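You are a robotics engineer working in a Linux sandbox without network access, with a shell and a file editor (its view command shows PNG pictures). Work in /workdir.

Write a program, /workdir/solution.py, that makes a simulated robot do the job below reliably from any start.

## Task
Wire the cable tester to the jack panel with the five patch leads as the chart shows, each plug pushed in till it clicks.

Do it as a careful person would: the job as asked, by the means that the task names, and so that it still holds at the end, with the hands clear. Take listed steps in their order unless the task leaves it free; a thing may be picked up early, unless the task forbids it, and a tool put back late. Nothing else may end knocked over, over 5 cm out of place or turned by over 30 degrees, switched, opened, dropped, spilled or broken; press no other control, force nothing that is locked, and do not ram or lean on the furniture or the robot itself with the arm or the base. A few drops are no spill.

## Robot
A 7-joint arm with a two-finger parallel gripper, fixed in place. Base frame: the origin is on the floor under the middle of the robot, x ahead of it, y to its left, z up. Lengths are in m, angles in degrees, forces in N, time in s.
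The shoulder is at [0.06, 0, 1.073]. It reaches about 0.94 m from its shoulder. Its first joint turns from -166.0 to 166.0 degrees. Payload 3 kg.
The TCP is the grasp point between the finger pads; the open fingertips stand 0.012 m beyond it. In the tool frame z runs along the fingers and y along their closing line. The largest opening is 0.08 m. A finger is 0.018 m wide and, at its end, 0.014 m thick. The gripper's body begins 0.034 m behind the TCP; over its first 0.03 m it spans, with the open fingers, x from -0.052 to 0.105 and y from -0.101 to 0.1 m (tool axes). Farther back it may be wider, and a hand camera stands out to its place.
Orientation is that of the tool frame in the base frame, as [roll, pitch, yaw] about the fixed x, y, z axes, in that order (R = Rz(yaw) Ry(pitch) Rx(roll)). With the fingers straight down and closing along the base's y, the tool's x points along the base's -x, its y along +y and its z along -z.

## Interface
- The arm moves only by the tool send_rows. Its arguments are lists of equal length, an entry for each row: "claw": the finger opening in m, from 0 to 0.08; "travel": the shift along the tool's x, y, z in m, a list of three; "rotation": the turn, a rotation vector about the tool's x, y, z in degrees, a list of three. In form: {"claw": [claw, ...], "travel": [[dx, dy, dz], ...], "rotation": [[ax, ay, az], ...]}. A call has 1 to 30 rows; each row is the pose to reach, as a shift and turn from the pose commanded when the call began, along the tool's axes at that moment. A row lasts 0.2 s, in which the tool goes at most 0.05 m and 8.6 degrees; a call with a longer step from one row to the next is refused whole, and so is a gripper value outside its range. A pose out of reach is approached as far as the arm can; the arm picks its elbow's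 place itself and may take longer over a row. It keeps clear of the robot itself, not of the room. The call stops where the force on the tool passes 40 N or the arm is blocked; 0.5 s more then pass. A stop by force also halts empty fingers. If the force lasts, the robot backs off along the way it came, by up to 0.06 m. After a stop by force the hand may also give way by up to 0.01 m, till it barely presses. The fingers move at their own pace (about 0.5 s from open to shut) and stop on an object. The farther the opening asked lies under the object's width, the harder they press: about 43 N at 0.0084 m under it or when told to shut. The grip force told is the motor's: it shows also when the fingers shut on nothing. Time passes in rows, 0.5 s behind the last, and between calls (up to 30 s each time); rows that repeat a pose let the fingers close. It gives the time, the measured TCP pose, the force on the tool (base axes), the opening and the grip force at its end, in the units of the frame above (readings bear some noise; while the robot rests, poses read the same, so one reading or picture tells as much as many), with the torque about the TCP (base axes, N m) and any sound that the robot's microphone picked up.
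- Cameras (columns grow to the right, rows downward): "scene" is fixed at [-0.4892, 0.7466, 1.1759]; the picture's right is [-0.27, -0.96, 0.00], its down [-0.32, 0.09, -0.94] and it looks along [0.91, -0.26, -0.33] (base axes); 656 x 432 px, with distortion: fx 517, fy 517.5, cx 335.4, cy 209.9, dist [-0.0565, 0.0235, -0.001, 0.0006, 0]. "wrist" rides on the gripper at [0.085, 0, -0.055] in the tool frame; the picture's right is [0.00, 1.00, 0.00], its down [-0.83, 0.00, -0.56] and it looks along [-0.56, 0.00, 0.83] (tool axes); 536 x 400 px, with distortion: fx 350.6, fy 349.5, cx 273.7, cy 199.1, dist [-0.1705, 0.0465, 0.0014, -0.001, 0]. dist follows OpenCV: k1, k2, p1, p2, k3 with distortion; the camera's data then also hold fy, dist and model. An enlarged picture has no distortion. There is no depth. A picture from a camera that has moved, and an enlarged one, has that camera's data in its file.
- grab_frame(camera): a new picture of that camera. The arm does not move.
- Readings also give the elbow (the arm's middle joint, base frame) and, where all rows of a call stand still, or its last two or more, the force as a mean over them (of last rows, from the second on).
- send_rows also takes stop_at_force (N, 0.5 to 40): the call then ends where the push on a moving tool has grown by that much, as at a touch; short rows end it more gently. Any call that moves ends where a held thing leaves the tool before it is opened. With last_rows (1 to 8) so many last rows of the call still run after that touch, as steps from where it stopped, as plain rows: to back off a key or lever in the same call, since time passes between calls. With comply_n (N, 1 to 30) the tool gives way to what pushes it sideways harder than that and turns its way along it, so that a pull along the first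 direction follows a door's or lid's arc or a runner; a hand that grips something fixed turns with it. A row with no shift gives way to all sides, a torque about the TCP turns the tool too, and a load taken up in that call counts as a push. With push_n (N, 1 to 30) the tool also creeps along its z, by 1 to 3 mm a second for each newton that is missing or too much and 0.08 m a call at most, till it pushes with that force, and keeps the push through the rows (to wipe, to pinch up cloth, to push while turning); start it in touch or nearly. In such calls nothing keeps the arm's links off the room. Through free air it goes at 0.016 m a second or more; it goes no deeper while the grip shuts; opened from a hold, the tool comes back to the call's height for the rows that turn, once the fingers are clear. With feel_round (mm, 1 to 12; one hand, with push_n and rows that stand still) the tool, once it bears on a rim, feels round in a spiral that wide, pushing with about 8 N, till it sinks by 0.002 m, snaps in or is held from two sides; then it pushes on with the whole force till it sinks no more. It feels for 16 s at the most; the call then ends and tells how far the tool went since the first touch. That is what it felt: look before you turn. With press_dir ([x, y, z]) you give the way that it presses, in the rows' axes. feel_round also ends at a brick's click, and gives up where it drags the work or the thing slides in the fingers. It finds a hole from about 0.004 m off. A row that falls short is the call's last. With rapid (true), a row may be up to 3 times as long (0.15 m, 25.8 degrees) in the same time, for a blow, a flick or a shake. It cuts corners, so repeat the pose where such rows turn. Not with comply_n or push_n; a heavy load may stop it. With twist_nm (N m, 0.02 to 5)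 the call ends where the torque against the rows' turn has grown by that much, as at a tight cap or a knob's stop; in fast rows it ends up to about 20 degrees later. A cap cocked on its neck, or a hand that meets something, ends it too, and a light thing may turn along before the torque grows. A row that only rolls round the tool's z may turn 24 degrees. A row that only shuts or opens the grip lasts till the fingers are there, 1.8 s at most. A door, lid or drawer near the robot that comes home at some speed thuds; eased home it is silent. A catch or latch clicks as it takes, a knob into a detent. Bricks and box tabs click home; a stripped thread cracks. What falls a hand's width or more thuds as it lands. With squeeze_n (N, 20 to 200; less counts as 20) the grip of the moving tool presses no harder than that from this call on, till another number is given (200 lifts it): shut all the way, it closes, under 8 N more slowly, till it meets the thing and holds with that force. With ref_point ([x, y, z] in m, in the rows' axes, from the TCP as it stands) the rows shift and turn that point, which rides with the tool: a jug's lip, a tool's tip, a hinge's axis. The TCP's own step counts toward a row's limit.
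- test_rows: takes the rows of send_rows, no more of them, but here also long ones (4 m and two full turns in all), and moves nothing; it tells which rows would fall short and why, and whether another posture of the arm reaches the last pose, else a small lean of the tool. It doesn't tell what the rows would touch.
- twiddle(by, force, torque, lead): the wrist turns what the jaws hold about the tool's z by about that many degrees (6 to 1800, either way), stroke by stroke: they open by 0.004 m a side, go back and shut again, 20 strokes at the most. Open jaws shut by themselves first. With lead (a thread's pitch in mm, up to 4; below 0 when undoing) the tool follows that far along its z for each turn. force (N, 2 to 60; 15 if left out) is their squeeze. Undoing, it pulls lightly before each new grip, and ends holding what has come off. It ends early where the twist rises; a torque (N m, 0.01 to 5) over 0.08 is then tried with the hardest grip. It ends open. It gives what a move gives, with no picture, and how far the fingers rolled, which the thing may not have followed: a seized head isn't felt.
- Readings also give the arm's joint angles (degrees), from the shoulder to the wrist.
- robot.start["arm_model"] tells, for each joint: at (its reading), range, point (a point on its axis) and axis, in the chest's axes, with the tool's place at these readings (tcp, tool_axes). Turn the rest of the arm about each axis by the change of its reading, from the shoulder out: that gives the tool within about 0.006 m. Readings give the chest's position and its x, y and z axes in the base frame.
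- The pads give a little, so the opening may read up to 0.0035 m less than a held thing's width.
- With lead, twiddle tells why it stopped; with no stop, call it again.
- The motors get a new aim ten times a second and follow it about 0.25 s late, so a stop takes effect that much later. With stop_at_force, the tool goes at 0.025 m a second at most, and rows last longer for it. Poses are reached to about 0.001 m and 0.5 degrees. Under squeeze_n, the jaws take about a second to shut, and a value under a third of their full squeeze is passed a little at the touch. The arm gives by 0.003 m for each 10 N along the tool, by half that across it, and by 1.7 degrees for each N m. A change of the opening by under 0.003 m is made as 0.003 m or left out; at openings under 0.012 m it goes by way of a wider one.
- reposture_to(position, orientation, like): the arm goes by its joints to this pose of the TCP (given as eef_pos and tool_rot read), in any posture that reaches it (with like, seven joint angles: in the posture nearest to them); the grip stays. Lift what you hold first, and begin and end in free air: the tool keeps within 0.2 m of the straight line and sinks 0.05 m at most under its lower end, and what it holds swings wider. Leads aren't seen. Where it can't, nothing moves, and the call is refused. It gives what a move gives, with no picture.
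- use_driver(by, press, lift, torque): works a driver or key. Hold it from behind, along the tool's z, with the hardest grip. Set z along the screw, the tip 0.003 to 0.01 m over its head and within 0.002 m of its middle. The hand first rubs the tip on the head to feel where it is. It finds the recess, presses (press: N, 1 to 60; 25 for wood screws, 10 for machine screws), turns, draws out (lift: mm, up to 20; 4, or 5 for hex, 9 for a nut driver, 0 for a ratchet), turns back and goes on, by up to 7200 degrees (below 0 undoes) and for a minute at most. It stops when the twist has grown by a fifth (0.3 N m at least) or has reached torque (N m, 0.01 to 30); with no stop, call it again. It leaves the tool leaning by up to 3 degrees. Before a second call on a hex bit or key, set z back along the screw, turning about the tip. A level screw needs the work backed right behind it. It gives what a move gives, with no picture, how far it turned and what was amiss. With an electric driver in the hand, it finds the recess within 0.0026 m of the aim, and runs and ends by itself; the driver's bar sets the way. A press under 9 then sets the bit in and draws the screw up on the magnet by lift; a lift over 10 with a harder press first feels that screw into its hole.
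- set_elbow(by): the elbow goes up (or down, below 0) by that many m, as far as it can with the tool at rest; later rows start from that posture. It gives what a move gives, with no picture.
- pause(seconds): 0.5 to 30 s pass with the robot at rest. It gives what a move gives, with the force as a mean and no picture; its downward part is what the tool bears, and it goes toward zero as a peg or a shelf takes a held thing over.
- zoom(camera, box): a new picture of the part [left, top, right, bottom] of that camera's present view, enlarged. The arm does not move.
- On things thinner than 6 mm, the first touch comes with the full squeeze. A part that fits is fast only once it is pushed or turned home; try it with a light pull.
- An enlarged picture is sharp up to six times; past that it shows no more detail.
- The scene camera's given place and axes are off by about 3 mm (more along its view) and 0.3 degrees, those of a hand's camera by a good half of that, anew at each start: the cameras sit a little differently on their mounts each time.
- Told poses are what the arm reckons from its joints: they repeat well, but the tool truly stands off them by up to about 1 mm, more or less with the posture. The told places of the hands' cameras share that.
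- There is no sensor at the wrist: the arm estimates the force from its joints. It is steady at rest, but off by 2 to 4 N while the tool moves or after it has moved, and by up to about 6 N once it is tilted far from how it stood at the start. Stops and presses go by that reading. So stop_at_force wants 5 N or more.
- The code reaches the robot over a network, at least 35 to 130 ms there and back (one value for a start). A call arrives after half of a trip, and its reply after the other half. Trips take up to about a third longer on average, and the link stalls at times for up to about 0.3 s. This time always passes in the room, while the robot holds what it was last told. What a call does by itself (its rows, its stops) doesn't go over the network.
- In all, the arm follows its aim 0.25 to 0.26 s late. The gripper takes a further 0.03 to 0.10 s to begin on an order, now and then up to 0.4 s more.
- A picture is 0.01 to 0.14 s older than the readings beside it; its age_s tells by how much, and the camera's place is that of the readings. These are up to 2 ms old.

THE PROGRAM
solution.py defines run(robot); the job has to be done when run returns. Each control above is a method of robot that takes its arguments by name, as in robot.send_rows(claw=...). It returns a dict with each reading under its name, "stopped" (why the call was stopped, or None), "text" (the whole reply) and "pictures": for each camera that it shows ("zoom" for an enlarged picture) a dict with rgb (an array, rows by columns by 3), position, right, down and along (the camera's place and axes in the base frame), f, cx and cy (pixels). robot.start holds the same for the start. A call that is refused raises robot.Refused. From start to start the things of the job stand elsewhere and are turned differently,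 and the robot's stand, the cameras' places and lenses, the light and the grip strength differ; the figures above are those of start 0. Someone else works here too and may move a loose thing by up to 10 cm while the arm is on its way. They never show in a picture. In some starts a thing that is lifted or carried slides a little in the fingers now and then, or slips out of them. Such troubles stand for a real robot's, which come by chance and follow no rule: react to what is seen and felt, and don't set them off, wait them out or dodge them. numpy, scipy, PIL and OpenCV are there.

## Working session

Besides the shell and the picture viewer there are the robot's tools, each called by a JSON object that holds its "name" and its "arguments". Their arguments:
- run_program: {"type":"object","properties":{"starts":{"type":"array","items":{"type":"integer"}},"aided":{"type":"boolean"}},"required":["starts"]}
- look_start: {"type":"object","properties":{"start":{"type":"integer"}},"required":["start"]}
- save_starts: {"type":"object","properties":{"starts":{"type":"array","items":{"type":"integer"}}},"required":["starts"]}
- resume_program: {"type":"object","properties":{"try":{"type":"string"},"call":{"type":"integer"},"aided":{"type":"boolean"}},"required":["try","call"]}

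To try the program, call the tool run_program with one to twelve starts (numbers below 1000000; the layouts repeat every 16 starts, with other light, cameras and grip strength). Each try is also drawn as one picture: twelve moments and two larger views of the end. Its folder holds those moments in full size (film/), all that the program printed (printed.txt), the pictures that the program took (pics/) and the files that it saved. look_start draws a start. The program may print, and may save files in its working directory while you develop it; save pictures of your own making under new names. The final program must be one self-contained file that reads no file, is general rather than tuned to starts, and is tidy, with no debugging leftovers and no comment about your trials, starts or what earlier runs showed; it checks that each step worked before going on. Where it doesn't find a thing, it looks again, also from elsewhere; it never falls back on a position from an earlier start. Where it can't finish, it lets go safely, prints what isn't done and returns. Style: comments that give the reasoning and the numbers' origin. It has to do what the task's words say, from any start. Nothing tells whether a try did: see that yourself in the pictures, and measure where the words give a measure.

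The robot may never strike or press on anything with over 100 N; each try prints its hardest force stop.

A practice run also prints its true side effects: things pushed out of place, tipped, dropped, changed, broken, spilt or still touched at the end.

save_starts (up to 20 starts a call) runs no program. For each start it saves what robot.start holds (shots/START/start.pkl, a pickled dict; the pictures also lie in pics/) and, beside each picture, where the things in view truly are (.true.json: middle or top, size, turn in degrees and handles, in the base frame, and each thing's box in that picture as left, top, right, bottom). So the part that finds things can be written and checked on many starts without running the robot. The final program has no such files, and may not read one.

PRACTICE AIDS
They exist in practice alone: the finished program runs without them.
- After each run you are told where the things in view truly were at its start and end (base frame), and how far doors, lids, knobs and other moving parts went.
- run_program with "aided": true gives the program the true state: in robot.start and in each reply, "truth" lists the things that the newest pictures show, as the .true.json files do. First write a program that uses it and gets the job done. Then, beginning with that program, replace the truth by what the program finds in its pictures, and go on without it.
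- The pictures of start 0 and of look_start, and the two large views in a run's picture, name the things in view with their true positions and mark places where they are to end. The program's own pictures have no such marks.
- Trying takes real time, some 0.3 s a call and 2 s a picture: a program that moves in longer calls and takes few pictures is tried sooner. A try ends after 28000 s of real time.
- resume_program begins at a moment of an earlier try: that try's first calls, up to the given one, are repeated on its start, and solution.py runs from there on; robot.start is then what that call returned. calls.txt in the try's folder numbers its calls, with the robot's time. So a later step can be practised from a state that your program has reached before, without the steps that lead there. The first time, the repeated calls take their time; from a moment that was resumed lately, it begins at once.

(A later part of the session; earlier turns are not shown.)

```bash
cd /workdir && cat dev/p7_choose.py dev/p4_plan.py
```

```text
# ------------------------------------------------- choosing the next move

# With this grip the hand leans back far enough to clear the box at the jack.
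WIRING_GRIP = Grip(0, 25)
# The pads turn a plug straight as they close. At 30 degrees that moves it 3.5 mm
# forward (by the square of the angle), and at 60 it all but slides out.
WIRING_SKEWS = (0, 15, -15, 30, -30)
# A twisted cord holds its plug up on an edge; a hand that is rolled can still
# take it by its sides. Its body then clears the bench by 7 mm, and the lower
# finger keeps it 3 mm higher on the plug.
ROLLED_GRIP, ROLL = Grip(0, 25, 0.003), 20
# For shifting, an upright hand suits the arm best; near the base a leaning one runs the wrist into its limit.
SHIFT_GRIPS = [Grip(0, 0), Grip(180, 0), Grip(180, -25), WIRING_GRIP, Grip(180, 25), Grip(0, -25)]

# A lead is stiff and keeps the shape of a V. Pushed about on the bench, its
# free plug would slide over the edge, so it is lifted till it hangs and then
# laid down along the boxes.
HANG_HEIGHT = 0.5    # of the held plug; the free one hangs 0.42 m lower
HANG_BEHIND = 0.085  # the free plug hangs so far behind the held one
LAY_TURN = 55.0      # the held plug points so far away from the landing place
LANDING_BACK = 0.075  # the free plug lands so far behind the held one's last place
BEFORE_JACK = -0.05  # that place; the landing is then between the boxes and the bench's edge
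LEG = 0.24           # from a plug's middle to the bend of the V
SHIFT_LIFT = 0.06    # takes the fingers over the cords that are wired
LONGEST_SPAN = 0.29  # a free plug farther from the jack gets dragged to this


class Pinch:
    """How the fingers come down on a plug, or on its cord at a (point, heading)."""

    def __init__(self, plug, grip, skew, cord=None, roll=0):
        self.plug, self.grip, self.skew, self.on_cord = plug, grip, skew, cord is not None
        self.point, self.heading = cord or (plug.middle, plug.heading)
        heading, slant, lean = self.heading + skew, np.radians(abs(skew)), np.radians(abs(grip.lean))
        if self.on_cord:
            # A cord is thin, so the fingers' lowest corner goes right down to the bench.
            height = BENCH_Z + 0.013 * np.cos(lean) + 0.009 * np.sin(lean)
            pose = grip.pose(self.point - PADS_AT[0] * level(heading), heading).at_height(height)
            thick = 0.004
        else:
            ahead = 0.0035 * min((skew / 30) ** 2, 1) * level(plug.heading)
            thick = 0.019 if roll else 2 * BODY[1]
            pose = grip.pose(self.point + ahead + (thick / 2 - BODY[1]) * UP, heading, roll=roll)
        self.pose = pose.unwound()
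        # The thing's width across the 18 mm of the pads, and some 5 mm of air each side.
        self.claw = (thick + 0.008) / np.cos(slant) + 0.018 * np.tan(slant) + 0.003

    def shift_way(self, shift):
        """Up, across and down."""
        end = self.pose.shifted(shift)
        return self.pose.shifted(SHIFT_LIFT * UP), end.shifted(SHIFT_LIFT * UP), end


class Laying:
    """A way to lay a lead down. The held plug ends at `end` with `heading` (in the
    tester's axes), before a jack of `box` if one is given; the free one lands
    `chord` m to its left (side 1) or right (side -1)."""

    def __init__(self, end, heading, side, chord, box=None, turn=LAY_TURN):
        self.end, self.heading, self.side, self.chord, self.box = end, heading, side, chord, box
        self.turn = turn

    def places(self, points):
        """The tester's (x, y) for points given in the axes of the held plug at its end."""
        return self.end + np.asarray(points) @ turned(self.heading)[:2, :2].T

    def way(self):
        """The held plug's (x, y, height, turn, pitch) in the tester's axes. Up high the
        hand is kept upright, where the arm has the most room to move."""
        turn, upright = -self.turn * self.side, -WIRING_GRIP.lean
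        x, y = (-LANDING_BACK, self.side * self.chord) + HANG_BEHIND * level(turn)[:2]
        way = np.array([(x, y, HANG_HEIGHT, turn, upright),
                        (x, y, 0.42, turn, upright),
                        (-0.03, 0.45 * y, 0.28, turn, upright),
                        (-0.02, 0, 0.16, 0.6 * turn, -15),
                        (0, 0, 0.09, 0, 0)])
        way[:, :2] = self.places(way[:, :2])
        way[:, 3] += self.heading
        return way

    def landing(self):
        """Where the free plug may come to lie: within some 3 cm of its aim."""
        spans = np.arange(min(self.chord, LONGEST_SPAN) - 0.03, self.chord + 0.03, 0.01)
        return self.places(grid([-0.09, -0.06, -0.03], self.side * spans))

    def shape(self):
        """Points along the V as it comes to lie."""
        bend = (-0.03 - np.sqrt(LEG ** 2 - self.chord ** 2 / 4), self.side * self.chord / 2)
        return self.places(np.vstack([along((0, 0), bend, 8),
                                      along((-0.06, self.side * self.chord), bend, 8)]))


class Bench:
    """What the latest pictures show, and which moves that allows."""

    def __init__(self, tester, panel, chart):
        self.tester, self.panel, self.chart = tester, panel, chart
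        self.boxes = (tester, panel)
        self.box_blocks = tester.blocks() + panel.blocks()
        # The chart stands somewhere behind the boxes; the hand keeps out of there.
        self.chart_block = (tester.origin, tester.axes, (0.12, -0.42, -0.05), (0.5, 0.18, 0.24))
        self.seated = {}  # (colour, box) -> the side on which that plug's partner was laid
        self.failed = []  # the poses of pinches that came to nothing
        self.sights, self.plan, self.plugs = [], None, []

    def jack(self, colour, box):
        return box.jack(self.chart[colour][box is self.panel])

    def jack_y(self, colour, box):
        return self.tester.local(self.jack(colour, box))[1]

    def ends_in(self, colour):
        return [box for box in self.boxes if (colour, box) in self.seated]

    def loose(self, colour):
        return [plug for plug in self.plugs if plug.colour == colour]

    def holding(self, x, y, height, turn, pitch=0.0):
        """The hand's pose that has the held plug at a place in the tester's axes."""
        return WIRING_GRIP.pose(self.tester.point(x, y, height - JACK_HEIGHT),
                                self.tester.heading + turn, pitch).unwound()

    # Reading the pictures.

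    def sight(self, view, pose, claw):
        hulls = [origin + block(low - 0.002, high + 0.002, 0.05) @ axes.T
                 for origin, axes, low, high in self.box_blocks]
        return Sight(view, hulls + np.split(pose.position + finger_points(claw) @ pose.axes.T, 2))

    def may_hold_plug(self, place):
        x, y, _ = self.tester.local(place)
        behind_boxes = x > 0.1 and -0.42 < y < 0.16
        return self.plan.inside(place) > -0.012 and x < 0.28 and not behind_boxes

    def in_jack(self, plug, sight):
        """Whether a plug that seems to lie on the bench is really one up in a jack."""
        pixel = sight.view.project(plug.middle)
        there = sight.view.at_height(pixel, self.tester.origin[2])
        return any(np.linalg.norm(self.seat(*end) - there) < 0.015 for end in self.seated)

    def seat(self, colour, box):
        """The middle of a plug that is home: its body touches the bezel."""
        return self.jack(colour, box) - BODY[0] * box.axes[:, 0]

    def shown_in(self, colour, box, sight, most_bare):
        """Whether a picture shows the plug's colour where its body should be.
        Other leads may cross it, so only the bare bench or box speak against it."""
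        points = self.seat(colour, box) + grid(np.arange(-0.014, 0.009, 0.002), span(0.004, 0.002),
                                               [0.004]) @ box.axes.T
        shown = sight.labels_at(points, True)
        return alike(shown, colour).mean() > 0.35 and np.isin(shown, (UNSEEN, MAT, OTHER)).mean() < most_bare

    def take_in(self, sights):
        self.sights, self.plan = sights, Plan(self.tester, sights)
        found = distinct([plug for sight in sights for plug in sight.plugs(self.may_hold_plug)
                          if not self.in_jack(plug, sight)])
        due = {colour: 2 - len(self.ends_in(colour)) for colour in NAMES}
        # The count of the loose plugs settles what their brightness leaves open.
        pale = [plug for plug in found if plug.colour >= WHITE][:due[WHITE] + due[GREY]]
        whites = np.clip(sum(p.colour == WHITE for p in pale), len(pale) - due[GREY], due[WHITE])
        for k, plug in enumerate(sorted(pale, key=lambda p: -p.shine)):
            plug.colour = WHITE if k < whites else GREY
        self.plugs = pale + [plug for colour in (RED, YELLOW, BLUE)
                             for plug in [p for p in found if p.colour == colour][:due[colour]]]

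    def across_jacks(self, colour):
        """Whether a loose lead hangs across the jacks. Pale ones do not stand out from the bezels."""
        count = 0
        for box in self.boxes if colour < WHITE and not self.ends_in(colour) else ():
            points = box.origin + grid([0.0], span(box.offsets[0] + 0.012, 0.002),
                                       span(0.014, 0.002)) @ box.axes.T
            sight = min(self.sights, key=lambda s: np.linalg.norm(s.view.project(box.origin) - s.view.centre))
            # The face and the bezels mirror the leads, but dimmer than the mat.
            paint = sight.view.sample(sight.view.colour, sight.view.project(points))
            count += ((paint.max(1) > 0.8 * sight.mat_level) & (sight.labels_at(points, True) == colour)).sum()
        return count > 15

    # Where the hand can go.

    def room(self, colour):
        return self.plan.room(colour, [plug.middle + 0.02 * plug.axes[:, 0] for plug in self.loose(colour)])

    def hand_fits(self, pose, claw, margin=0.0):
        # A plug in a jack counts by its core, as the hand may pass it closer than a box.
        plugs = [(self.jack(colour, box), box.axes, (-0.034, -0.003, -JACK_HEIGHT), (0, 0.003, -0.002))
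                 for colour, box in self.seated]
        return (pose.reach_left > margin and
                room_for(pose, claw, self.box_blocks + [self.chart_block] + plugs) > 0.006 + margin)

    def fingers_fit(self, pinch):
        """Whether nothing but the pinched thing lies under and between the fingers."""
        pose = pinch.pose
        tip = (pose.position + 0.0125 * pose.axes[:, 2]) * (1, 1, 0) + BENCH_Z * UP
        points = tip + grid(span(0.012, 0.002), span(pinch.claw / 2 + 0.016, 0.002),
                            [0.0]) @ turned(pose.heading).T
        x, y, _ = ((points - pinch.point) @ turned(pinch.heading)).T
        # Seen from aside, a plug's top shows up to 7 mm beyond its foot.
        beside = np.abs(y) > (0.007 if pinch.on_cord else np.where(x > BOOT_END, 0.014, 0.009))
        # Closer in, another lead is known by its colour. Pinched along, it would hang on a finger.
        shown = self.plan.at(self.plan.leads, points)
        foreign = (np.abs(y) > 0.005) & (x < 0.002) & ~alike(shown, pinch.plug.colour)
        return (shown[beside | foreign] > 0).sum() < 3

    def fits(self, pinch):
        return (not any(pinch.pose.near(pose, 0.012, 18) for pose in self.failed)
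                and self.fingers_fit(pinch) and self.hand_fits(pinch.pose, pinch.claw))

    def wiring_pinch(self, plug):
        """The straightest pinch with which this plug can go into a jack, or None."""
        return next(filter(self.fits, (Pinch(plug, WIRING_GRIP, s) for s in WIRING_SKEWS)), None)

    def cord_of(self, plug):
        """(point, heading) along the first 12 cm of a plug's cord, as far as it can be followed."""
        point, heading = plug.middle + BOOT_END * level(plug.heading), plug.heading
        turns = span(40, 2.5)
        for _ in range(10):
            fan = np.array([point - 0.012 * level(heading + turn) for turn in turns])
            runs, count = ndimage.label(alike(self.plan.at(self.plan.leads, fan), plug.colour))
            if count == 0:
                return
            # Where cords meet, this one is the one that goes on straightest.
            heading += min((turns[runs == k + 1].mean() for k in range(count)), key=abs)
            point = point - 0.012 * level(heading)
            yield point, heading

    def free_place(self, plug, room, gap=0.03):
        """Whether a plug could lie there and be taken for wiring."""
        length = plug.middle + np.outer(span(0.02, 0.01), level(plug.heading))
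        return (self.plan.inside(plug.middle) > 0.03 and self.plan.at(room, length).min() >= gap
                and all(np.linalg.norm(plug.middle - self.jack(plug.colour, box)) < LONGEST_SPAN + 0.02
                        for box in self.ends_in(plug.colour))
                and any(self.hand_fits(p.pose, p.claw, 0.009)
                        for p in (Pinch(plug, WIRING_GRIP, s) for s in WIRING_SKEWS)))

    def good_shifts(self, plug):
        """Shifts to places where a plug could be taken for wiring, the shortest first."""
        shifts, gap = grid(span(0.16, 0.01), span(0.16, 0.02), [0.0]) @ self.tester.axes.T, 0.03
        if self.across_jacks(plug.colour):
            # A lead that leans on a box topples, plugs and all, unless it is drawn straight out.
            shifts, gap = np.outer(np.arange(0.02, 0.12, 0.01), level(plug.heading)), 0.0
        room = self.room(plug.colour)
        others = [p.middle for p in self.plugs if np.linalg.norm(p.middle - plug.middle) > 0.012]
        return (s for s in sorted(shifts, key=np.linalg.norm) if np.linalg.norm(s) > 0.015
                and all(np.linalg.norm(plug.middle + s - other) > 0.05 for other in others)
                and self.free_place(plug.shifted(s), room, gap))

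    def shifting(self, plug):
        """For a plug that lies badly: any pinch, and the shortest shift to a good place."""
        shifts = list(itertools.islice(self.good_shifts(plug), 6))
        # The straighter the pinch and the nearer to the plug, the surer the plug follows.
        ways = sorted(itertools.product(enumerate([None, *self.cord_of(plug)]), span(60, 15)),
                      key=lambda way: abs(way[1]) + 35 * np.sqrt(way[0][0]))
        pinches = (Pinch(plug, grip, skew, cord) for (_, cord), skew in ways for grip in SHIFT_GRIPS)
        for pinch in filter(self.fits, pinches):
            for shift in shifts:
                up, over, down = pinch.shift_way(shift)
                if self.hand_fits(up.toward(over, 0.5), pinch.claw) and self.hand_fits(down, pinch.claw):
                    return pinch, shift
        return None, None

    def approach(self, plug):
        """(pinch, shift): no shift if the plug can be wired at once, no pinch if it cannot be had."""
        pinch = self.wiring_pinch(plug)
        return (pinch, None) if pinch else self.shifting(plug)

    # Which lead to begin, and how.

    def on_mat(self, places):
        """Points on the bench for places (x, y) in the tester's axes."""
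        return self.tester.origin + places @ self.tester.axes[:, :2].T + (BODY[2] - JACK_HEIGHT) * UP

    def crowding(self, room, places):
        """From 0 where no other lead is within 4 cm of the places, to 1 right on them."""
        return np.clip(1 - self.plan.at(room, self.on_mat(places)) / 0.04, 0, 1).mean()

    def can_lay(self, laying):
        poses = [self.holding(*place) for place in laying.way()]
        return (poses[0].reach_left > 0.05 and all(pose.reach_left > 0 for pose in poses)
                and abs(poses[0].heading - poses[-1].heading) < 180
                and self.plan.inside(self.on_mat(laying.landing())).min() > 0.02)

    def layings(self, colour, side):
        """(cost, laying) for each way to lay a lead to a jack, its free plug on this side."""
        room = self.room(colour)
        for box, chord in itertools.product(self.boxes, (0.22, 0.25, 0.28, 0.31, 0.34)):
            laying = Laying((BEFORE_JACK, self.jack_y(colour, box)), 0, side, chord, box)
            if self.can_lay(laying):
                # Laid away from the other box, the lead has to be turned over later.
                turned_over = (side > 0) != (box is self.panel)
                yield 12 * self.crowding(room, laying.landing()) + turned_over + 15 * abs(chord - 0.28), laying

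    def parkings(self, colour, side):
        """(cost, laying) for the best ways to lay a lead beside the boxes, all of it on the mat."""
        room = self.room(colour)
        others = np.array([p.middle for p in self.plugs if p.colour != colour]).reshape(-1, 1, 3)
        ends = grid(np.arange(-0.12, 0.01, 0.03), np.arange(-0.66, 0.43, 0.03))
        # The boxes and all that lies behind them; a plug there could not be seen.
        taken = (self.tester.origin, self.tester.axes, (0.0, -0.39, -0.1), (0.5, 0.125, 0.1))
        for chord in (0.14, 0.18):
            choices = []
            for end, heading in itertools.product(ends, range(135, 226, 15)):
                laying = Laying(end, heading, side, chord)
                shape = self.on_mat(laying.shape())
                # The held plug is put down exactly; the rest may stray by several centimetres.
                spare = min(self.plan.inside(shape[2:]).min(), gap_to(shape, *taken))
                if spare > 0.035:
                    covered = (np.linalg.norm(others - shape, axis=2).min(1) < 0.04).sum()
                    choices.append((covered + 4 * self.crowding(room, laying.landing())
                                    + 2 * self.crowding(room, laying.shape()) - 100 * min(spare, 0.08), laying))
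            for cost, laying in sorted(choices, key=lambda choice: choice[0]):
                plug = Plug(colour, self.on_mat(laying.end), self.tester.heading + laying.heading)
                if self.can_lay(laying) and self.free_place(plug, room):
                    yield cost, laying
                    break

    def burial(self, colour):
        """How many other loose plugs this lead would cover once it is wired. Those
        up to 7 cm beside it count in part, as the hand needs room there too."""
        left, right = (self.jack_y(colour, box) for box in self.boxes)
        places = (self.tester.local(p.middle) for p in self.plugs if p.colour != colour)
        return sum(np.clip(1 + min(y - right, left - y) / 0.07, 0, 1) for x, y, _ in places if x < 0)

    def openings(self):
        """(cost, plug, laying) for each way to begin a lead."""
        for plug in self.plugs:
            pinch, shift = self.approach(plug)
            if pinch is None:
                continue
            cost = abs(pinch.skew) / 60 if shift is None else 2 + 35 * np.linalg.norm(shift)
            cost += 5 * self.burial(plug.colour)
            cost += 4 * sum(np.linalg.norm(pose.position - plug.middle) < 0.025 for pose in self.failed)
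            if self.across_jacks(plug.colour):
                # It would be in the others' way. Drawn by the plug that is nearer to
                # the panel, it stays leaning on the box and does not slip off its end.
                inner = min(self.loose(plug.colour), key=lambda p: np.linalg.norm(p.middle - self.panel.origin))
                cost -= 12 + 8 * (plug is inner)
            # The V lies down without a twist when the free plug keeps to its side.
            sides = [np.sign((other.middle - plug.middle) @ plug.axes[:, 1])
                     for other in self.loose(plug.colour) if other is not plug]
            for side in sides or (-1, 1):
                for more, laying in self.layings(plug.colour, side):
                    yield cost + more + 2 * (not sides), plug, laying


# ------------------------------------------------------ plugs and the hand

# A plug's own axes start amid its body; x runs toward the nose. Sizes were
# measured in close pictures.
BODY = np.array([0.013, 0.007, 0.0065])  # half length, half width, half height
NOSE_END, BOOT_END = 0.0265, -0.0245
# The pads meet a plug round this spot, which lies 8 mm beyond the TCP. They then
# leave 6.5 mm of the body's front free, and end 2 mm over the bench.
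PADS_AT, PADS_BEYOND = np.array([-0.0036, 0.0, 0.0033]), 0.008
# Held by its 14 mm sides a plug reads 13.2 to 14 mm, by its 13 mm faces a
# millimetre less, and by two edges up to 19 mm.
HELD_FLAT, HELD_AT_ALL, HELD_CORD = (0.0131, 0.015), (0.011, 0.0195), (0.001, 0.007)


class Plug:
    def __init__(self, colour, middle, heading, score=1.0):
        self.colour, self.middle = colour, np.array(middle, float)
        self.heading, self.score = float(heading), score
        self.shine = 0.0  # its brightness against the mat

    @property
    def axes(self):
        return turned(self.heading)

    def shifted(self, by):
        return Plug(self.colour, self.middle + by, self.heading)


class Grip:
    """A way to hold a plug by its sides. The hand leans toward the cord, with
    its camera over the cord (facing 0) or over the nose (facing 180)."""

    def __init__(self, facing, lean, higher=0.0):
        self.facing, self.lean = facing, lean
        self.place = PADS_AT + higher * UP - PADS_BEYOND * tool_axes(0, lean)[:, 2]

    def pose(self, middle, heading, pitch=0.0, roll=0.0):
        way = -1 if self.facing else 1
        return Pose(middle + turned(heading, pitch, roll) @ self.place, heading + self.facing,
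                    way * (self.lean + pitch), way * roll)


def block(low, high, step=0.012):
    """Points that fill a block."""
    return grid(*[np.linspace(a, b, int(np.ceil((b - a) / step)) + 1) for a, b in zip(low, high)])


# The hand above its fingers, in tool axes: body, the block at its back, camera
# with stalk, and the wrist's flange.
HAND = np.vstack([block((-0.022, -0.103, -0.05), (0.022, 0.103, -0.034)),
                  block((-0.031, -0.103, -0.11), (0.031, 0.103, -0.055), 0.02),
                  block((-0.052, -0.018, -0.082), (-0.028, 0.018, -0.0445)),
                  block((0.03, -0.012, -0.1), (0.073, 0.012, -0.075)),
                  grid([0.073], span(0.024, 0.012), [-0.0625]),
                  grid([0.095], span(0.024, 0.012), [-0.0485]),
                  grid([0.108], span(0.024, 0.012), [-0.0685]),
                  block((-0.06, -0.06, -0.22), (0.06, 0.06, -0.115), 0.03)])


def finger_points(claw):
    one = np.vstack([block((-0.009, claw / 2, -0.005), (0.009, claw / 2 + 0.0145, 0.0125), 0.006),
                     block((-0.011, claw / 2, -0.034), (0.011, claw / 2 + 0.026, -0.016))])
    return np.vstack([one, one * (1, -1, 1)])


def gap_to(points, origin, axes, low, high):
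    """The least distance from the points to a block with its own axes."""
    local = (points - origin) @ axes
    return np.linalg.norm(np.maximum(np.maximum(low - local, local - high), 0), axis=1).min()


def room_for(pose, claw, blocks):
    """How near the hand would come to the blocks; the bench counts for all but the fingers."""
    hand = pose.position + HAND @ pose.axes.T
    fingers = pose.position + finger_points(claw) @ pose.axes.T
    return min([hand[:, 2].min() - BENCH_Z]
               + [gap_to(np.vstack([hand, fingers]), *b) for b in blocks])
```

```bash
cd /workdir && cat dev/p5_see.py; cat dev/dbg.py; ls runs/049_start28/pics | tail -20
```

```text
# ---------------------------------------------------- leads in the pictures

UNSEEN, MAT, OTHER, RED, YELLOW, BLUE, WHITE, GREY = range(8)
NAMES = {RED: "red", YELLOW: "yellow", BLUE: "blue", WHITE: "white", GREY: "grey"}
# In the green channel a grey plug is 1.35 to 1.55 times as bright as the mat
# round it, whatever the light, and a white one about twice.
WHITE_OVER_MAT = 1.65


def classify(colour):
    """A label for each pixel, and its brightness against the mat nearby."""
    hue, saturation, value = cv2.split(cv2.cvtColor(colour / 255, cv2.COLOR_RGB2HSV))
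    labels = np.full(hue.shape, OTHER, np.uint8)
    lit = value > 0.08
    labels[lit & (hue > 120) & (hue < 188) & (saturation > 0.36)] = MAT
    labels[lit & (np.abs(wrap(hue)) < 16) & (saturation > 0.4)] = RED
    labels[lit & (hue > 33) & (hue < 75) & (saturation > 0.42)] = YELLOW
    labels[lit & (hue > 197) & (hue < 245) & (saturation > 0.42)] = BLUE
    mat = cv2.erode((labels == MAT).astype(np.float32), np.ones((3, 3)))
    # The floor is green too, but far darker than the mat.
    green = colour[..., 1]
    mat *= green > 0.6 * np.percentile(green[mat > 0], 75) if mat.any() else 0
    nearby = lambda layer: cv2.blur(cv2.blur(layer, (41, 41)), (41, 41)) + 1e-6
    ratio = green * nearby(mat) / nearby(mat * green + 1e-3)
    ratio[green > 245] = 2.0  # only white outshines the camera's range
    pale = (labels == OTHER) & (saturation <= 0.4) & (ratio > 0.7)
    labels[pale] = np.where(cv2.dilate(ratio, np.ones((3, 3))) > WHITE_OVER_MAT, WHITE, GREY)[pale]
    return labels, ratio


def alike(labels, colour):
    """Where labels have this colour. White and grey count as one, as single
    pixels do not tell them apart."""
    return labels >= WHITE if colour >= WHITE else labels == colour


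def cover(layer, pixels, value):
    """Paint the convex hull of the pixels."""
    hull = cv2.convexHull(np.round(16 * np.clip(pixels, -2000, 2000)).astype(np.int32))
    cv2.fillConvexPoly(layer, hull, value, shift=4)


def tube(x, radius):
    turns = np.linspace(0, 2 * np.pi, 8, endpoint=False)
    return np.c_[np.full(8, x), radius * np.cos(turns), radius * np.sin(turns)]


# The convex parts of a plug: body (its edges are rounded), boot, the first of the cord.
PLASTIC = [grid([-0.0127, 0.0127], [-0.0067, 0.0067], [-0.006, 0.006]),
           np.vstack([tube(-0.013, 0.005), tube(BOOT_END, 0.003)]),
           np.vstack([tube(BOOT_END, 0.002), tube(BOOT_END - 0.006, 0.002)])]
NOSE = grid([0.013, NOSE_END - 0.001], [-0.0058, 0.0058], [-0.004, 0.004])
CELL = 0.00075  # m to a cell of the patches in which plugs are matched
STENCIL = 48    # cells from a stencil's middle to its rim
LEAST_SCORE = 0.6  # a clear plug gives 0.8 to 0.9, a shapeless blot about 0.5


def stencil(heading, slope, pale):
    """Weights for a plug's colour and for the mat; a perfect silhouette sums to 1.

    The silhouette is cast, along a line of sight with this slope, on the level
    of the plug's axis. The nose is a mirror: it may look like a pale plug, but
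    never like the mat.
    """
    def cast(*parts):
        layer = np.zeros((2 * STENCIL + 1,) * 2, np.uint8)
        for part in parts:
            points = part @ turned(heading).T
            cover(layer, (points[:, :2] - slope * points[:, 2:]) / CELL + STENCIL, 1)
        return layer

    # The nose hides those parts of the body that are lower than its own top.
    nose_top = NOSE[:, 2].max()
    plastic = cast(*PLASTIC) & ~cast(NOSE) | cast(np.maximum(PLASTIC[0], (-1, -1, nose_top)))
    whole = cast(*PLASTIC, NOSE)
    cord = cast(np.vstack([tube(BOOT_END, 0.002), tube(BOOT_END - 0.012, 0.0035)]))
    round_it = cv2.dilate(whole, cv2.getStructuringElement(cv2.MORPH_ELLIPSE, (11, 11)))
    round_it[((whole if pale else plastic) | cord) > 0] = 0
    nose = cast(NOSE[NOSE[:, 2] == nose_top]) & ~plastic
    return np.float32(np.dstack([plastic / plastic.sum() - round_it / round_it.sum(),
                                 -1.0 * pale * nose / plastic.sum()]))


class Sight:
    """A picture of the bench with a label for each pixel. `hulls` are the sets
    of points whose insides hide the bench: the boxes and the fingers."""

    def __init__(self, view, hulls):
        self.view = view
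        self.all_labels, self.ratio = classify(view.colour)
        self.labels = self.all_labels.copy()
        self.mat_level = np.percentile(view.colour[..., 1] * (self.labels == MAT), 80)
        for points in hulls:
            cover(self.labels, view.project(points), UNSEEN)

    def labels_at(self, points, off_the_bench=False):
        pixels = self.view.project(points)
        column, row = np.moveaxis(np.clip(pixels + 0.5, 0, self.view.size - 1).astype(int), -1, 0)
        labels = self.all_labels if off_the_bench else self.labels
        return np.where(self.view.shows(pixels, 0), labels[row, column], UNSEEN)

    def slope_to(self, point):
        ray = point - self.view.origin
        return ray[:2] / ray[2]

    def layer(self, colour):
        return np.float32(alike(self.labels, colour))

    def match(self, colour, near, headings, reach):
        """The plug that fits best within `reach` of a point."""
        cells = int(reach / CELL) + STENCIL
        patch = near + grid(*[np.arange(-cells, cells + 1) * CELL] * 2, [0.0])[:, (1, 0, 2)]
        layers = np.dstack([self.layer(colour), self.layer(MAT)])
        shown = self.view.sample(layers, self.view.project(patch)).reshape(2 * cells + 1, -1, 2)
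        scores = np.array([cv2.matchTemplate(shown, stencil(h, self.slope_to(near), colour >= WHITE),
                                             cv2.TM_CCORR) for h in headings])
        k, row, column = np.unravel_index(scores.argmax(), scores.shape)
        shift = (np.array([column, row]) - cells + STENCIL) * CELL
        return Plug(colour, near + np.r_[shift, 0.0], headings[k], scores.max())

    def thick_spots(self, colour):
        """Places on the bench where the colour is far thicker than a cord."""
        view, spots = self.view, []
        thick = cv2.distanceTransform(np.uint8(self.layer(colour)), cv2.DIST_L2, 5)
        peaks = np.argwhere((thick > 2) & (thick == cv2.dilate(thick, np.ones((5, 5)))))
        for row, column in sorted(peaks, key=lambda p: -thick[tuple(p)]):
            place = view.at_height((column, row), BENCH_Z + BODY[2])
            radius = thick[row, column] * (place - view.origin) @ view.axes[2] / view.focal[0]
            if 0.0045 < radius < 0.016 and all(np.linalg.norm(place - s) > 0.012 for s in spots):
                spots.append(place)
        return spots

    def cord_behind(self, plug):
        """How much of the first 2 cm of cord shows behind a plug, from 0 to 1."""
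        fan = grid(np.arange(-0.03, -0.051, -0.004), span(0.4, 0.025), [0.0])
        fan[:, 1] *= fan[:, 0] + 0.015
        shown = self.view.sample(self.layer(plug.colour),
                                 self.view.project(plug.middle + fan @ plug.axes.T))
        return shown.reshape(6, -1).max(1).mean()

    def plug_near(self, colour, place):
        """The plug at a thick spot, or None."""
        rough = self.match(colour, place, np.arange(0, 360, 15.0), 0.016)
        if rough.score < LEAST_SCORE - 0.1:
            return None
        # A pale plug's nose looks much like its boot; the cord tells them apart.
        plug = max((self.match(colour, rough.middle, rough.heading + turn + span(12, 2), 0.005)
                    for turn in (0, 180)), key=lambda p: p.score + 0.2 * self.cord_behind(p))
        # Half a plug may fit the wrong way round, so all of it has to show.
        ends = plug.middle + grid([-0.032, 0.0, 0.032], [-0.005, 0.005], [0.0]) @ plug.axes.T
        if plug.score < LEAST_SCORE or (self.labels_at(ends) == UNSEEN).any():
            return None
        top = plug.middle + grid(span(0.008, 0.002), span(0.003, 0.0015), [0.005]) @ plug.axes.T
        plug.shine = float(np.median(self.view.sample(self.ratio, self.view.project(top))))
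        if colour >= WHITE:
            plug.colour = WHITE if plug.shine > WHITE_OVER_MAT else GREY
        return plug

    def plugs(self, wanted):
        """The plugs in this picture at places for which `wanted` holds."""
        found = [self.plug_near(colour, place) for colour in (RED, YELLOW, BLUE, WHITE)
                 for place in self.thick_spots(colour) if wanted(place)]
        return [plug for plug in found if plug]


class Plan:
    """The bench from above, in the tester's axes, out of several sights."""

    STEP = 0.002

    def __init__(self, tester, sights):
        self.tester = tester
        xs, ys = np.arange(-0.3, 0.3, self.STEP), np.arange(-0.85, 0.65, self.STEP)
        self.corner = np.array([xs[0], ys[0]])
        points = tester.origin + grid(xs, ys, [0.003 - JACK_HEIGHT]) @ tester.axes.T
        labels, best = np.zeros(len(points), np.uint8), np.full(len(points), np.inf)
        for sight in sights:
            shown = sight.labels_at(points)
            away = np.linalg.norm(points - sight.view.origin, axis=1)
            take = (shown != UNSEEN) & (away < best)
            labels[take], best[take] = shown[take], away[take]
        self.labels, self.points = labels.reshape(len(xs), len(ys)), points.reshape(len(xs), len(ys), 3)

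        def mat_between(values, strip, low, high):
            # The mat ends at the rim: 1 cm, so more than a cord, with hardly any of it.
            share = (strip == MAT).sum(1) / np.maximum((strip != UNSEEN).sum(1), 1)
            rim = values[ndimage.binary_opening(share < 0.2, np.ones(5))]
            return (rim[rim < low].max(initial=values[0]), rim[rim > high].min(initial=values[-1]))

        self.front = mat_between(xs, self.labels[:, np.abs(ys + 0.12) < 0.4], -0.08, 0.0)[0]
        self.ends = mat_between(ys, self.labels[(xs > self.front) & (xs < 0.1)].T, -0.42, 0.16)
        # The rim is as pale as a lead, and a few cells by themselves are a speck.
        leads = (self.labels >= RED) & ((self.labels < WHITE) | (self.inside(self.points) > 0.008))
        parts, _ = ndimage.label(leads, np.ones((3, 3)))
        self.leads = self.labels * (leads & (np.bincount(parts.ravel())[parts] > 12))

    def inside(self, points):
        """How far points lie inside the mat's front and ends."""
        x, y, _ = np.moveaxis(self.tester.local(points), -1, 0)
        return np.minimum(x - self.front, np.minimum(y - self.ends[0], self.ends[1] - y))

    def at(self, layer, points):
        cells = np.round((self.tester.local(points)[..., :2] - self.corner) / self.STEP).astype(int)
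        return layer[tuple(np.moveaxis(np.clip(cells, 0, np.array(layer.shape) - 1), -1, 0))]

    def room(self, own, noses):
        """For each cell, how far it is to a lead other than the one of this colour.
        Its plugs' metal noses are named, as they look like bits of a pale lead."""
        others = (self.leads > 0) & ~ndimage.binary_dilation(self.leads == own, iterations=2)
        for nose in noses:
            others &= np.linalg.norm(self.points - nose, axis=2) > 0.016
        return ndimage.distance_transform_edt(~others) * self.STEP


def distinct(plugs):
    """The best of each plug's sightings, best first."""
    kept = []
    for plug in sorted(plugs, key=lambda p: -p.score):
        if all(np.linalg.norm(plug.middle - k.middle) > 0.012 for k in kept):
            kept.append(plug)
    return kept


# ================= practice add-on (not part of the final program)
import pickle, time
T0=time.process_time()
DBG=dict(n=0,truth=[],t0=time.time())
def _J(a): return str(np.round(a.reply['joint angles']).astype(int).tolist()).replace(' ','')
def _mm(B,p): return np.round(B.tester.local(np.array(p))*1000).astype(int).tolist()
def _keep(tag,job,v):
    DBG['n']+=1;arm=job.arm;B=job.bench
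    pickle.dump(dict(rgb=v.rgb,position=v.origin,right=v.axes[0],down=v.axes[1],along=v.axes[2],f=v.focal[0],fy=v.focal[1],cx=v.centre[0],cy=v.centre[1],dist=v.dist,tcp=arm.pose.position,axes=arm.axes,width=arm.width,truth=DBG['truth'],
        T=B and (B.tester.origin,B.tester.heading),P=B and (B.panel.origin,B.panel.heading),seated=B and {(c,b.name):s for (c,b),s in B.seated.items()}),open(f"{DBG['n']:03d}_{tag}.pkl",'wb'))
def _look(self):
    r=self.robot.grab_frame(camera='wrist');DBG['truth']=r.get('truth',[])
    v=View(r['pictures']['wrist'],self.axes@self.camera_shift);_keep('L',DBG['job'],v);return v
Arm.look=_look
def _true(colour,near):
    ts=[t for t in DBG['truth'] if t['name']==NAMES[colour]+' patch plug']
    return min(ts,key=lambda t:np.linalg.norm(t['centre']-near),default=None)
def _wrap(cls,name,before=None,after=None):
    f=getattr(cls,name)
    def g(self,*a,**k):
        if before: before(self,*a)
        r=f(self,*a,**k)
        if after: after(self,r,*a)
        return r
    setattr(cls,name,g)
def _log(*a):
    open('log.txt','a').write(f"[{DBG['job'].arm.reply['t']:.0f}s #{DBG['n']} c{DBG['calls']}] "+' '.join(str(x) for x in a)+'\n')
DBG['calls']=0
class _Spy:
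    def __init__(s,r): s.r=r
    def __getattr__(s,n):
        v=getattr(s.r,n)
        if n in ('start','Refused'): return v
        def g(**k):
            DBG['calls']+=1
            try: r=v(**k)
            except s.r.Refused as e: _log('REFUSED',n,e);raise
            if 'joint angles' in r: open('joints.txt','a').write(f"{DBG['calls']} {n} {np.round(r['joint angles']).astype(int).tolist()} {r['eef_pos']} {r['wrist_force']}\n")
            if n=='pause' and 'truth' in s.r.start: DBG['calls']+=1;s.r.grab_frame(camera='scene')
            if n=='reposture_to': DBG['rep']=DBG.get('rep',0)+1
            if r.get('stopped') and n!='test_rows':
                key=__import__('re').sub(r'[0-9.]+','#',r['stopped'])
                DBG.setdefault('why',collections.Counter())[key[:90]]+=1
                if not ('stop_at_force' in k or 'push_n' in k) or 'passed' in key or 'block' in key or DBG['why'][key[:90]]==1: _log('STOPPED',n,[x for x in k if x not in ('claw','travel','rotation')],r['stopped'][:130],r['wrist_force'],r['eef_pos'])
            if 'heard' in r['text'] and 'snap' not in r['text']: _log('HEARD',[l for l in r['text'].split('\n') if 'heard' in l])
            return r
        return g
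_init=Job.__init__
def _i(self,robot): DBG['job']=self;_init(self,_Spy(robot))
Job.__init__=_i
def _sv(j,r):
    B=j.bench;_log('survey',len(B.sights),'seated',''.join(NAMES[c][0]+b.name[0].upper()+' ' for c,b in B.seated),'|',' '.join(f"{NAMES[p.colour][0]}{_mm(B,p.middle)[:2]}h{wrap(p.heading-B.tester.heading):.0f}" for p in sorted(B.plugs,key=lambda p:p.colour)).replace(', ',','))
_wrap(Job,'survey',after=_sv)
def _lc(j,r,plug,h):
    if r is None: return _log(' close',NAMES[plug.colour],'NONE')
    t=_true(plug.colour,plug.middle)
    _log(' close',NAMES[plug.colour],'sc',round(r.score,2),'moved',np.round((r.middle-plug.middle)@plug.axes*1000,1)[:2],*(['err',np.round((r.middle-t['centre'])@r.axes*1000+(1,0,0),1),round(wrap(r.heading-t['yaw']-90)),'size',t['size'],'tilt',t['tilt'],t['foot_top_z']] if t else []))
_wrap(Job,'look_closely',after=_lc)
_wrap(Job,'take',before=lambda j,p:_log(' take',NAMES[p.plug.colour],p.grip.facing,p.grip.lean,'skew',p.skew,'cord'*p.on_cord,'twist',round(p.pose.twist),*(['roll',p.pose.roll] if p.pose.roll else [])),after=lambda j,r,p:_log('  w',j.arm.width,'F',j.arm.reply['grasp_force'],'dz',round((j.arm.pose.position[2]-p.pose.position[2])*1000,1),_J(j.arm)))
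_wrap(Job,'lay',before=lambda j,l:_log(' lay',l.box.name if l.box else 'K',l.side,l.chord,*([] if l.box else [np.round(l.end*1000),l.heading])))
_wrap(Job,'set_down',before=lambda j,p:_log(' set down',_mm(j.bench,p.position)))
_wrap(Job,'unhook',before=lambda j:_log(' UNHOOK'))
_wrap(Job,'unplug',before=lambda j,c,b:_log(' UNPLUG',NAMES[c],b.name))
def _pre(arm,d,f,s):
    if DBG["job"].held is None: DBG["p0"]=arm.pose.position;return
    j=DBG['job']
    if 'truth' in j.robot.start:
        arm.look();want=arm.pose.position-(turned(heading_of(d),arm.pose.tilt-25)@WIRING_GRIP.place)
        t=_true(j.held.plug.colour,want)
        if t: _log('  in hand',np.round((t['centre']-want)@turned(heading_of(d))*1000-(1,0,0),1),'tilt',t['tilt'],'yaw',round(wrap(t['yaw']+90-heading_of(d))),'w',arm.width)
    DBG['p0']=arm.pose.position
def _post(arm,r,d,f,s):
    _log('  push',f,s,r,np.round((arm.pose.position-DBG['p0'])@turned(heading_of(d))*1000,1),_J(arm),'' if r else str(arm.reply['stopped'])[18:70])
_wrap(Arm,'push',_pre,_post)
def _mv(arm,r,*way):
    if not r and not arm.reply['stopped']: _log('  short',np.round((way[-1].position-arm.pose.position)*1000),round(way[-1].heading-arm.pose.heading),_J(arm))
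_wrap(Arm,'move',after=_mv)
_print=print
def print(*a): _log('PRINT',*a);_print(*a)
_run=run
def run(robot):
    try: _run(robot)
    finally: _log('end; real',round(time.time()-DBG['t0']),'cpu',round(time.process_time()-T0),'repostures',DBG.get('rep'),dict(DBG.get('why',{})))
084_wrist.json
084_wrist.png
085_scene.json
085_scene.png
089_wrist.json
089_wrist.png
097_wrist.json
097_wrist.png
098_wrist.json
098_wrist.png
100_wrist.json
100_wrist.png
104_wrist.json
104_wrist.png
105_scene.json
105_scene.png
106_wrist.json
106_wrist.png
107_scene.json
107_scene.png
```

```bash
cd /workdir && cat dev/show.py dev/b_t.py dev/mkres.py dev/e31.py; cat runs/049_start28/printed.txt | tail -30; ls runs/049_start28 runs/049_start28/pics | head -60; ls runs | tail -30
```

```text
# show.py cols run:n[:c] ...   (c = centre crop x2)
import sys,pickle,glob,cv2,numpy as np
cols=int(sys.argv[1]);ims=[]
for a in sys.argv[2:]:
    run,n,*c=a.split(':');run=run.replace('/','_start')
    im=pickle.load(open(glob.glob(f'/workdir/runs/{run}/{int(n):03d}_L.pkl')[0],'rb'))['rgb'].copy()
    if c: im=cv2.resize(im[100:300,140:408],(536,400),interpolation=cv2.INTER_CUBIC)
    cv2.putText(im,a,(5,20),0,.7,(255,0,255),2);ims.append(im)
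while len(ims)%cols: ims.append(ims[0]*0)
cv2.imwrite('/workdir/pics/t.png',np.vstack([np.hstack(ims[i:i+cols]) for i in range(0,len(ims),cols)])[...,::-1])
def run(robot):
    j=mkjob(robot);arm,B=j.arm,j.bench;T=B.tester;arm.claw=0.0
    j.held=Pinch(Plug(YELLOW,arm.pose.position,arm.pose.heading),WIRING_GRIP,0)
    def tell(tag):
        robot.grab_frame(camera='scene');arm.look();tr=robot.grab_frame(camera='scene')['truth']
        _log('=>',tag,*[f"{_mm(B,t['centre'])} y{wrap(t.get('yaw',0)+90-T.heading):.0f} t{t.get('tilt')} {t.get('foot_top_z')}" for t in tr if t['name'].startswith('yellow')])
    for x,y,z,h in WAY:
        j.carry(B.holding(x,y,z,h,-15 if h else 0));tell(h)
    j.plug_in(T,-1);j.survey();tell('end')
WAY=[(-.13,.04,.04,150),(-.12,.05,.05,100),(-.1,.07,.05,50),(-.06,.072,.045,0)]
# mkres.py run/start n body-file : dev/e_res.py = mkjob from picture n + body
import sys,pickle,glob
run=sys.argv[1].replace('/','_start');d=pickle.load(open(glob.glob(f'/workdir/runs/{run}/{int(sys.argv[2]):03d}_L.pkl')[0],'rb'))
s=f'''
def mkjob(robot):
    j=Job(robot);T=Box('tester',5,.101,.1,.062);T.origin,T.heading=np.array({d['T'][0].tolist()}),{float(d['T'][1])};P=Box('panel',6,.113,.05,.049);P.origin,P.heading=np.array({d['P'][0].tolist()}),{float(d['P'][1])}
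    j.bench=Bench(T,P,{{WHITE:(2,0),YELLOW:(0,1),RED:(1,4),BLUE:(3,5),GREY:(4,2)}})
    j.bench.seated={{(c,T if b=='tester' else P):s for (c,b),s in { {k:float(v) for k,v in d['seated'].items()} }.items()}}
    return j
'''
open('/workdir/dev/e_res.py','w').write(s+open(sys.argv[3]).read())

ROUNDS=8
_m=Job.missing
Job.missing=lambda s:[m for m in _m(s) if m[0]==YELLOW]
runs/049_start28:
001_L.pkl
002_L.pkl
003_L.pkl
004_L.pkl
005_L.pkl
006_L.pkl
007_L.pkl
008_L.pkl
009_L.pkl
010_L.pkl
calls.txt
film
film.png
joints.txt
log.txt
pics
printed.txt
solution.py

runs/049_start28/pics:
069_wrist.json
069_wrist.png
071_scene.json
071_scene.png
072_wrist.json
072_wrist.png
073_scene.json
073_scene.png
075_scene.json
075_scene.png
076_wrist.json
076_wrist.png
077_scene.json
077_scene.png
079_scene.json
079_scene.png
080_wrist.json
080_wrist.png
081_scene.json
081_scene.png
083_scene.json
083_scene.png
084_wrist.json
084_wrist.png
085_scene.json
085_scene.png
089_wrist.json
089_wrist.png
097_wrist.json
097_wrist.png
098_wrist.json
098_wrist.png
100_wrist.json
100_wrist.png
104_wrist.json
104_wrist.png
105_scene.json
105_scene.png
106_wrist.json
028_start76
028_start77
028_start79
029_start79
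030_start79
031_start79
032_start28
032_start44
032_start60
033_start16
033_start28
034_start28
035_start28
036_start12
037_start28
038_start28
039_start28
040_start28
041_start28
042_start28
043_start16
043_start17
043_start28
043_start44
044_start44
045_start44
046_start44
047_start44
048_start44
049_start28
```

```bash
cd /workdir && cat runs/049_start28/log.txt; python dev/show.py 3 049/28:1 049/28:2 049/28:3 049/28:4 049/28:6 049/28:7 049/28:8 049/28:9 049/28:10
```

```text
[82s #1 c2] => 150 [-9, 66, 41] y45 tNone None [-130, 40, -1] y150 t82 [0.772, 0.793] [-65, 93, -34] y180 t99 [0.738, 0.759]
[84s #2 c4] => 100 [-23, 55, 49] y45 tNone None [-119, 51, 9] y100 t82 [0.782, 0.802] [-66, 93, -37] y180 t90 [0.74, 0.753]
[87s #3 c6] => 50 [-99, -21, 20] y45 tNone None [-99, 69, 9] y50 t82 [0.782, 0.802] [-66, 82, -33] y43 t90 [0.74, 0.759]
[90s #4 c8] => 0 [-143, 15, 12] y45 tNone None [-61, 72, 4] y1 t97 [0.777, 0.796] [-62, 81, -33] y15 t90 [0.74, 0.759]
[93s #5 c12]   in hand [-1.1  0.2  2.3] tilt 97 yaw 1 w 0.0137
[93s #5 c13] STOPPED send_rows ['push_n', 'feel_round', 'press_dir'] stopped in row 3: it sank and bears again, or is held from two sides; the commanded pose is now the measured one [-1.4, 0.1, 0.3] [0.3518, 0.3713, 0.7932]
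[98s #5 c13]   push 30 4 True [26.  -0.2 -0.1] [75,27,-13,130,136,-2,-118] 
[102s #5 c16]   short [-151.   10.   84.] 25 [24,10,40,124,163,-33,-158]
[115s #9 c24] survey 3 seated yT  | r[-148,196]h169 r[-137,251]h167 y[-63,79]h17 b[-108,-386]h-174 b[-102,-441]h-174 w[-55,-208]h-105 w[-106,-205]h-105 g[-97,-527]h165 g[-112,-581]h165
[115s #10 c25] => end [-107, 11, 13] y45 tNone None [-11, 73, 2] y-0 t91 [0.778, 0.792] [-62, 80, -34] y13 t90 [0.74, 0.759]
```

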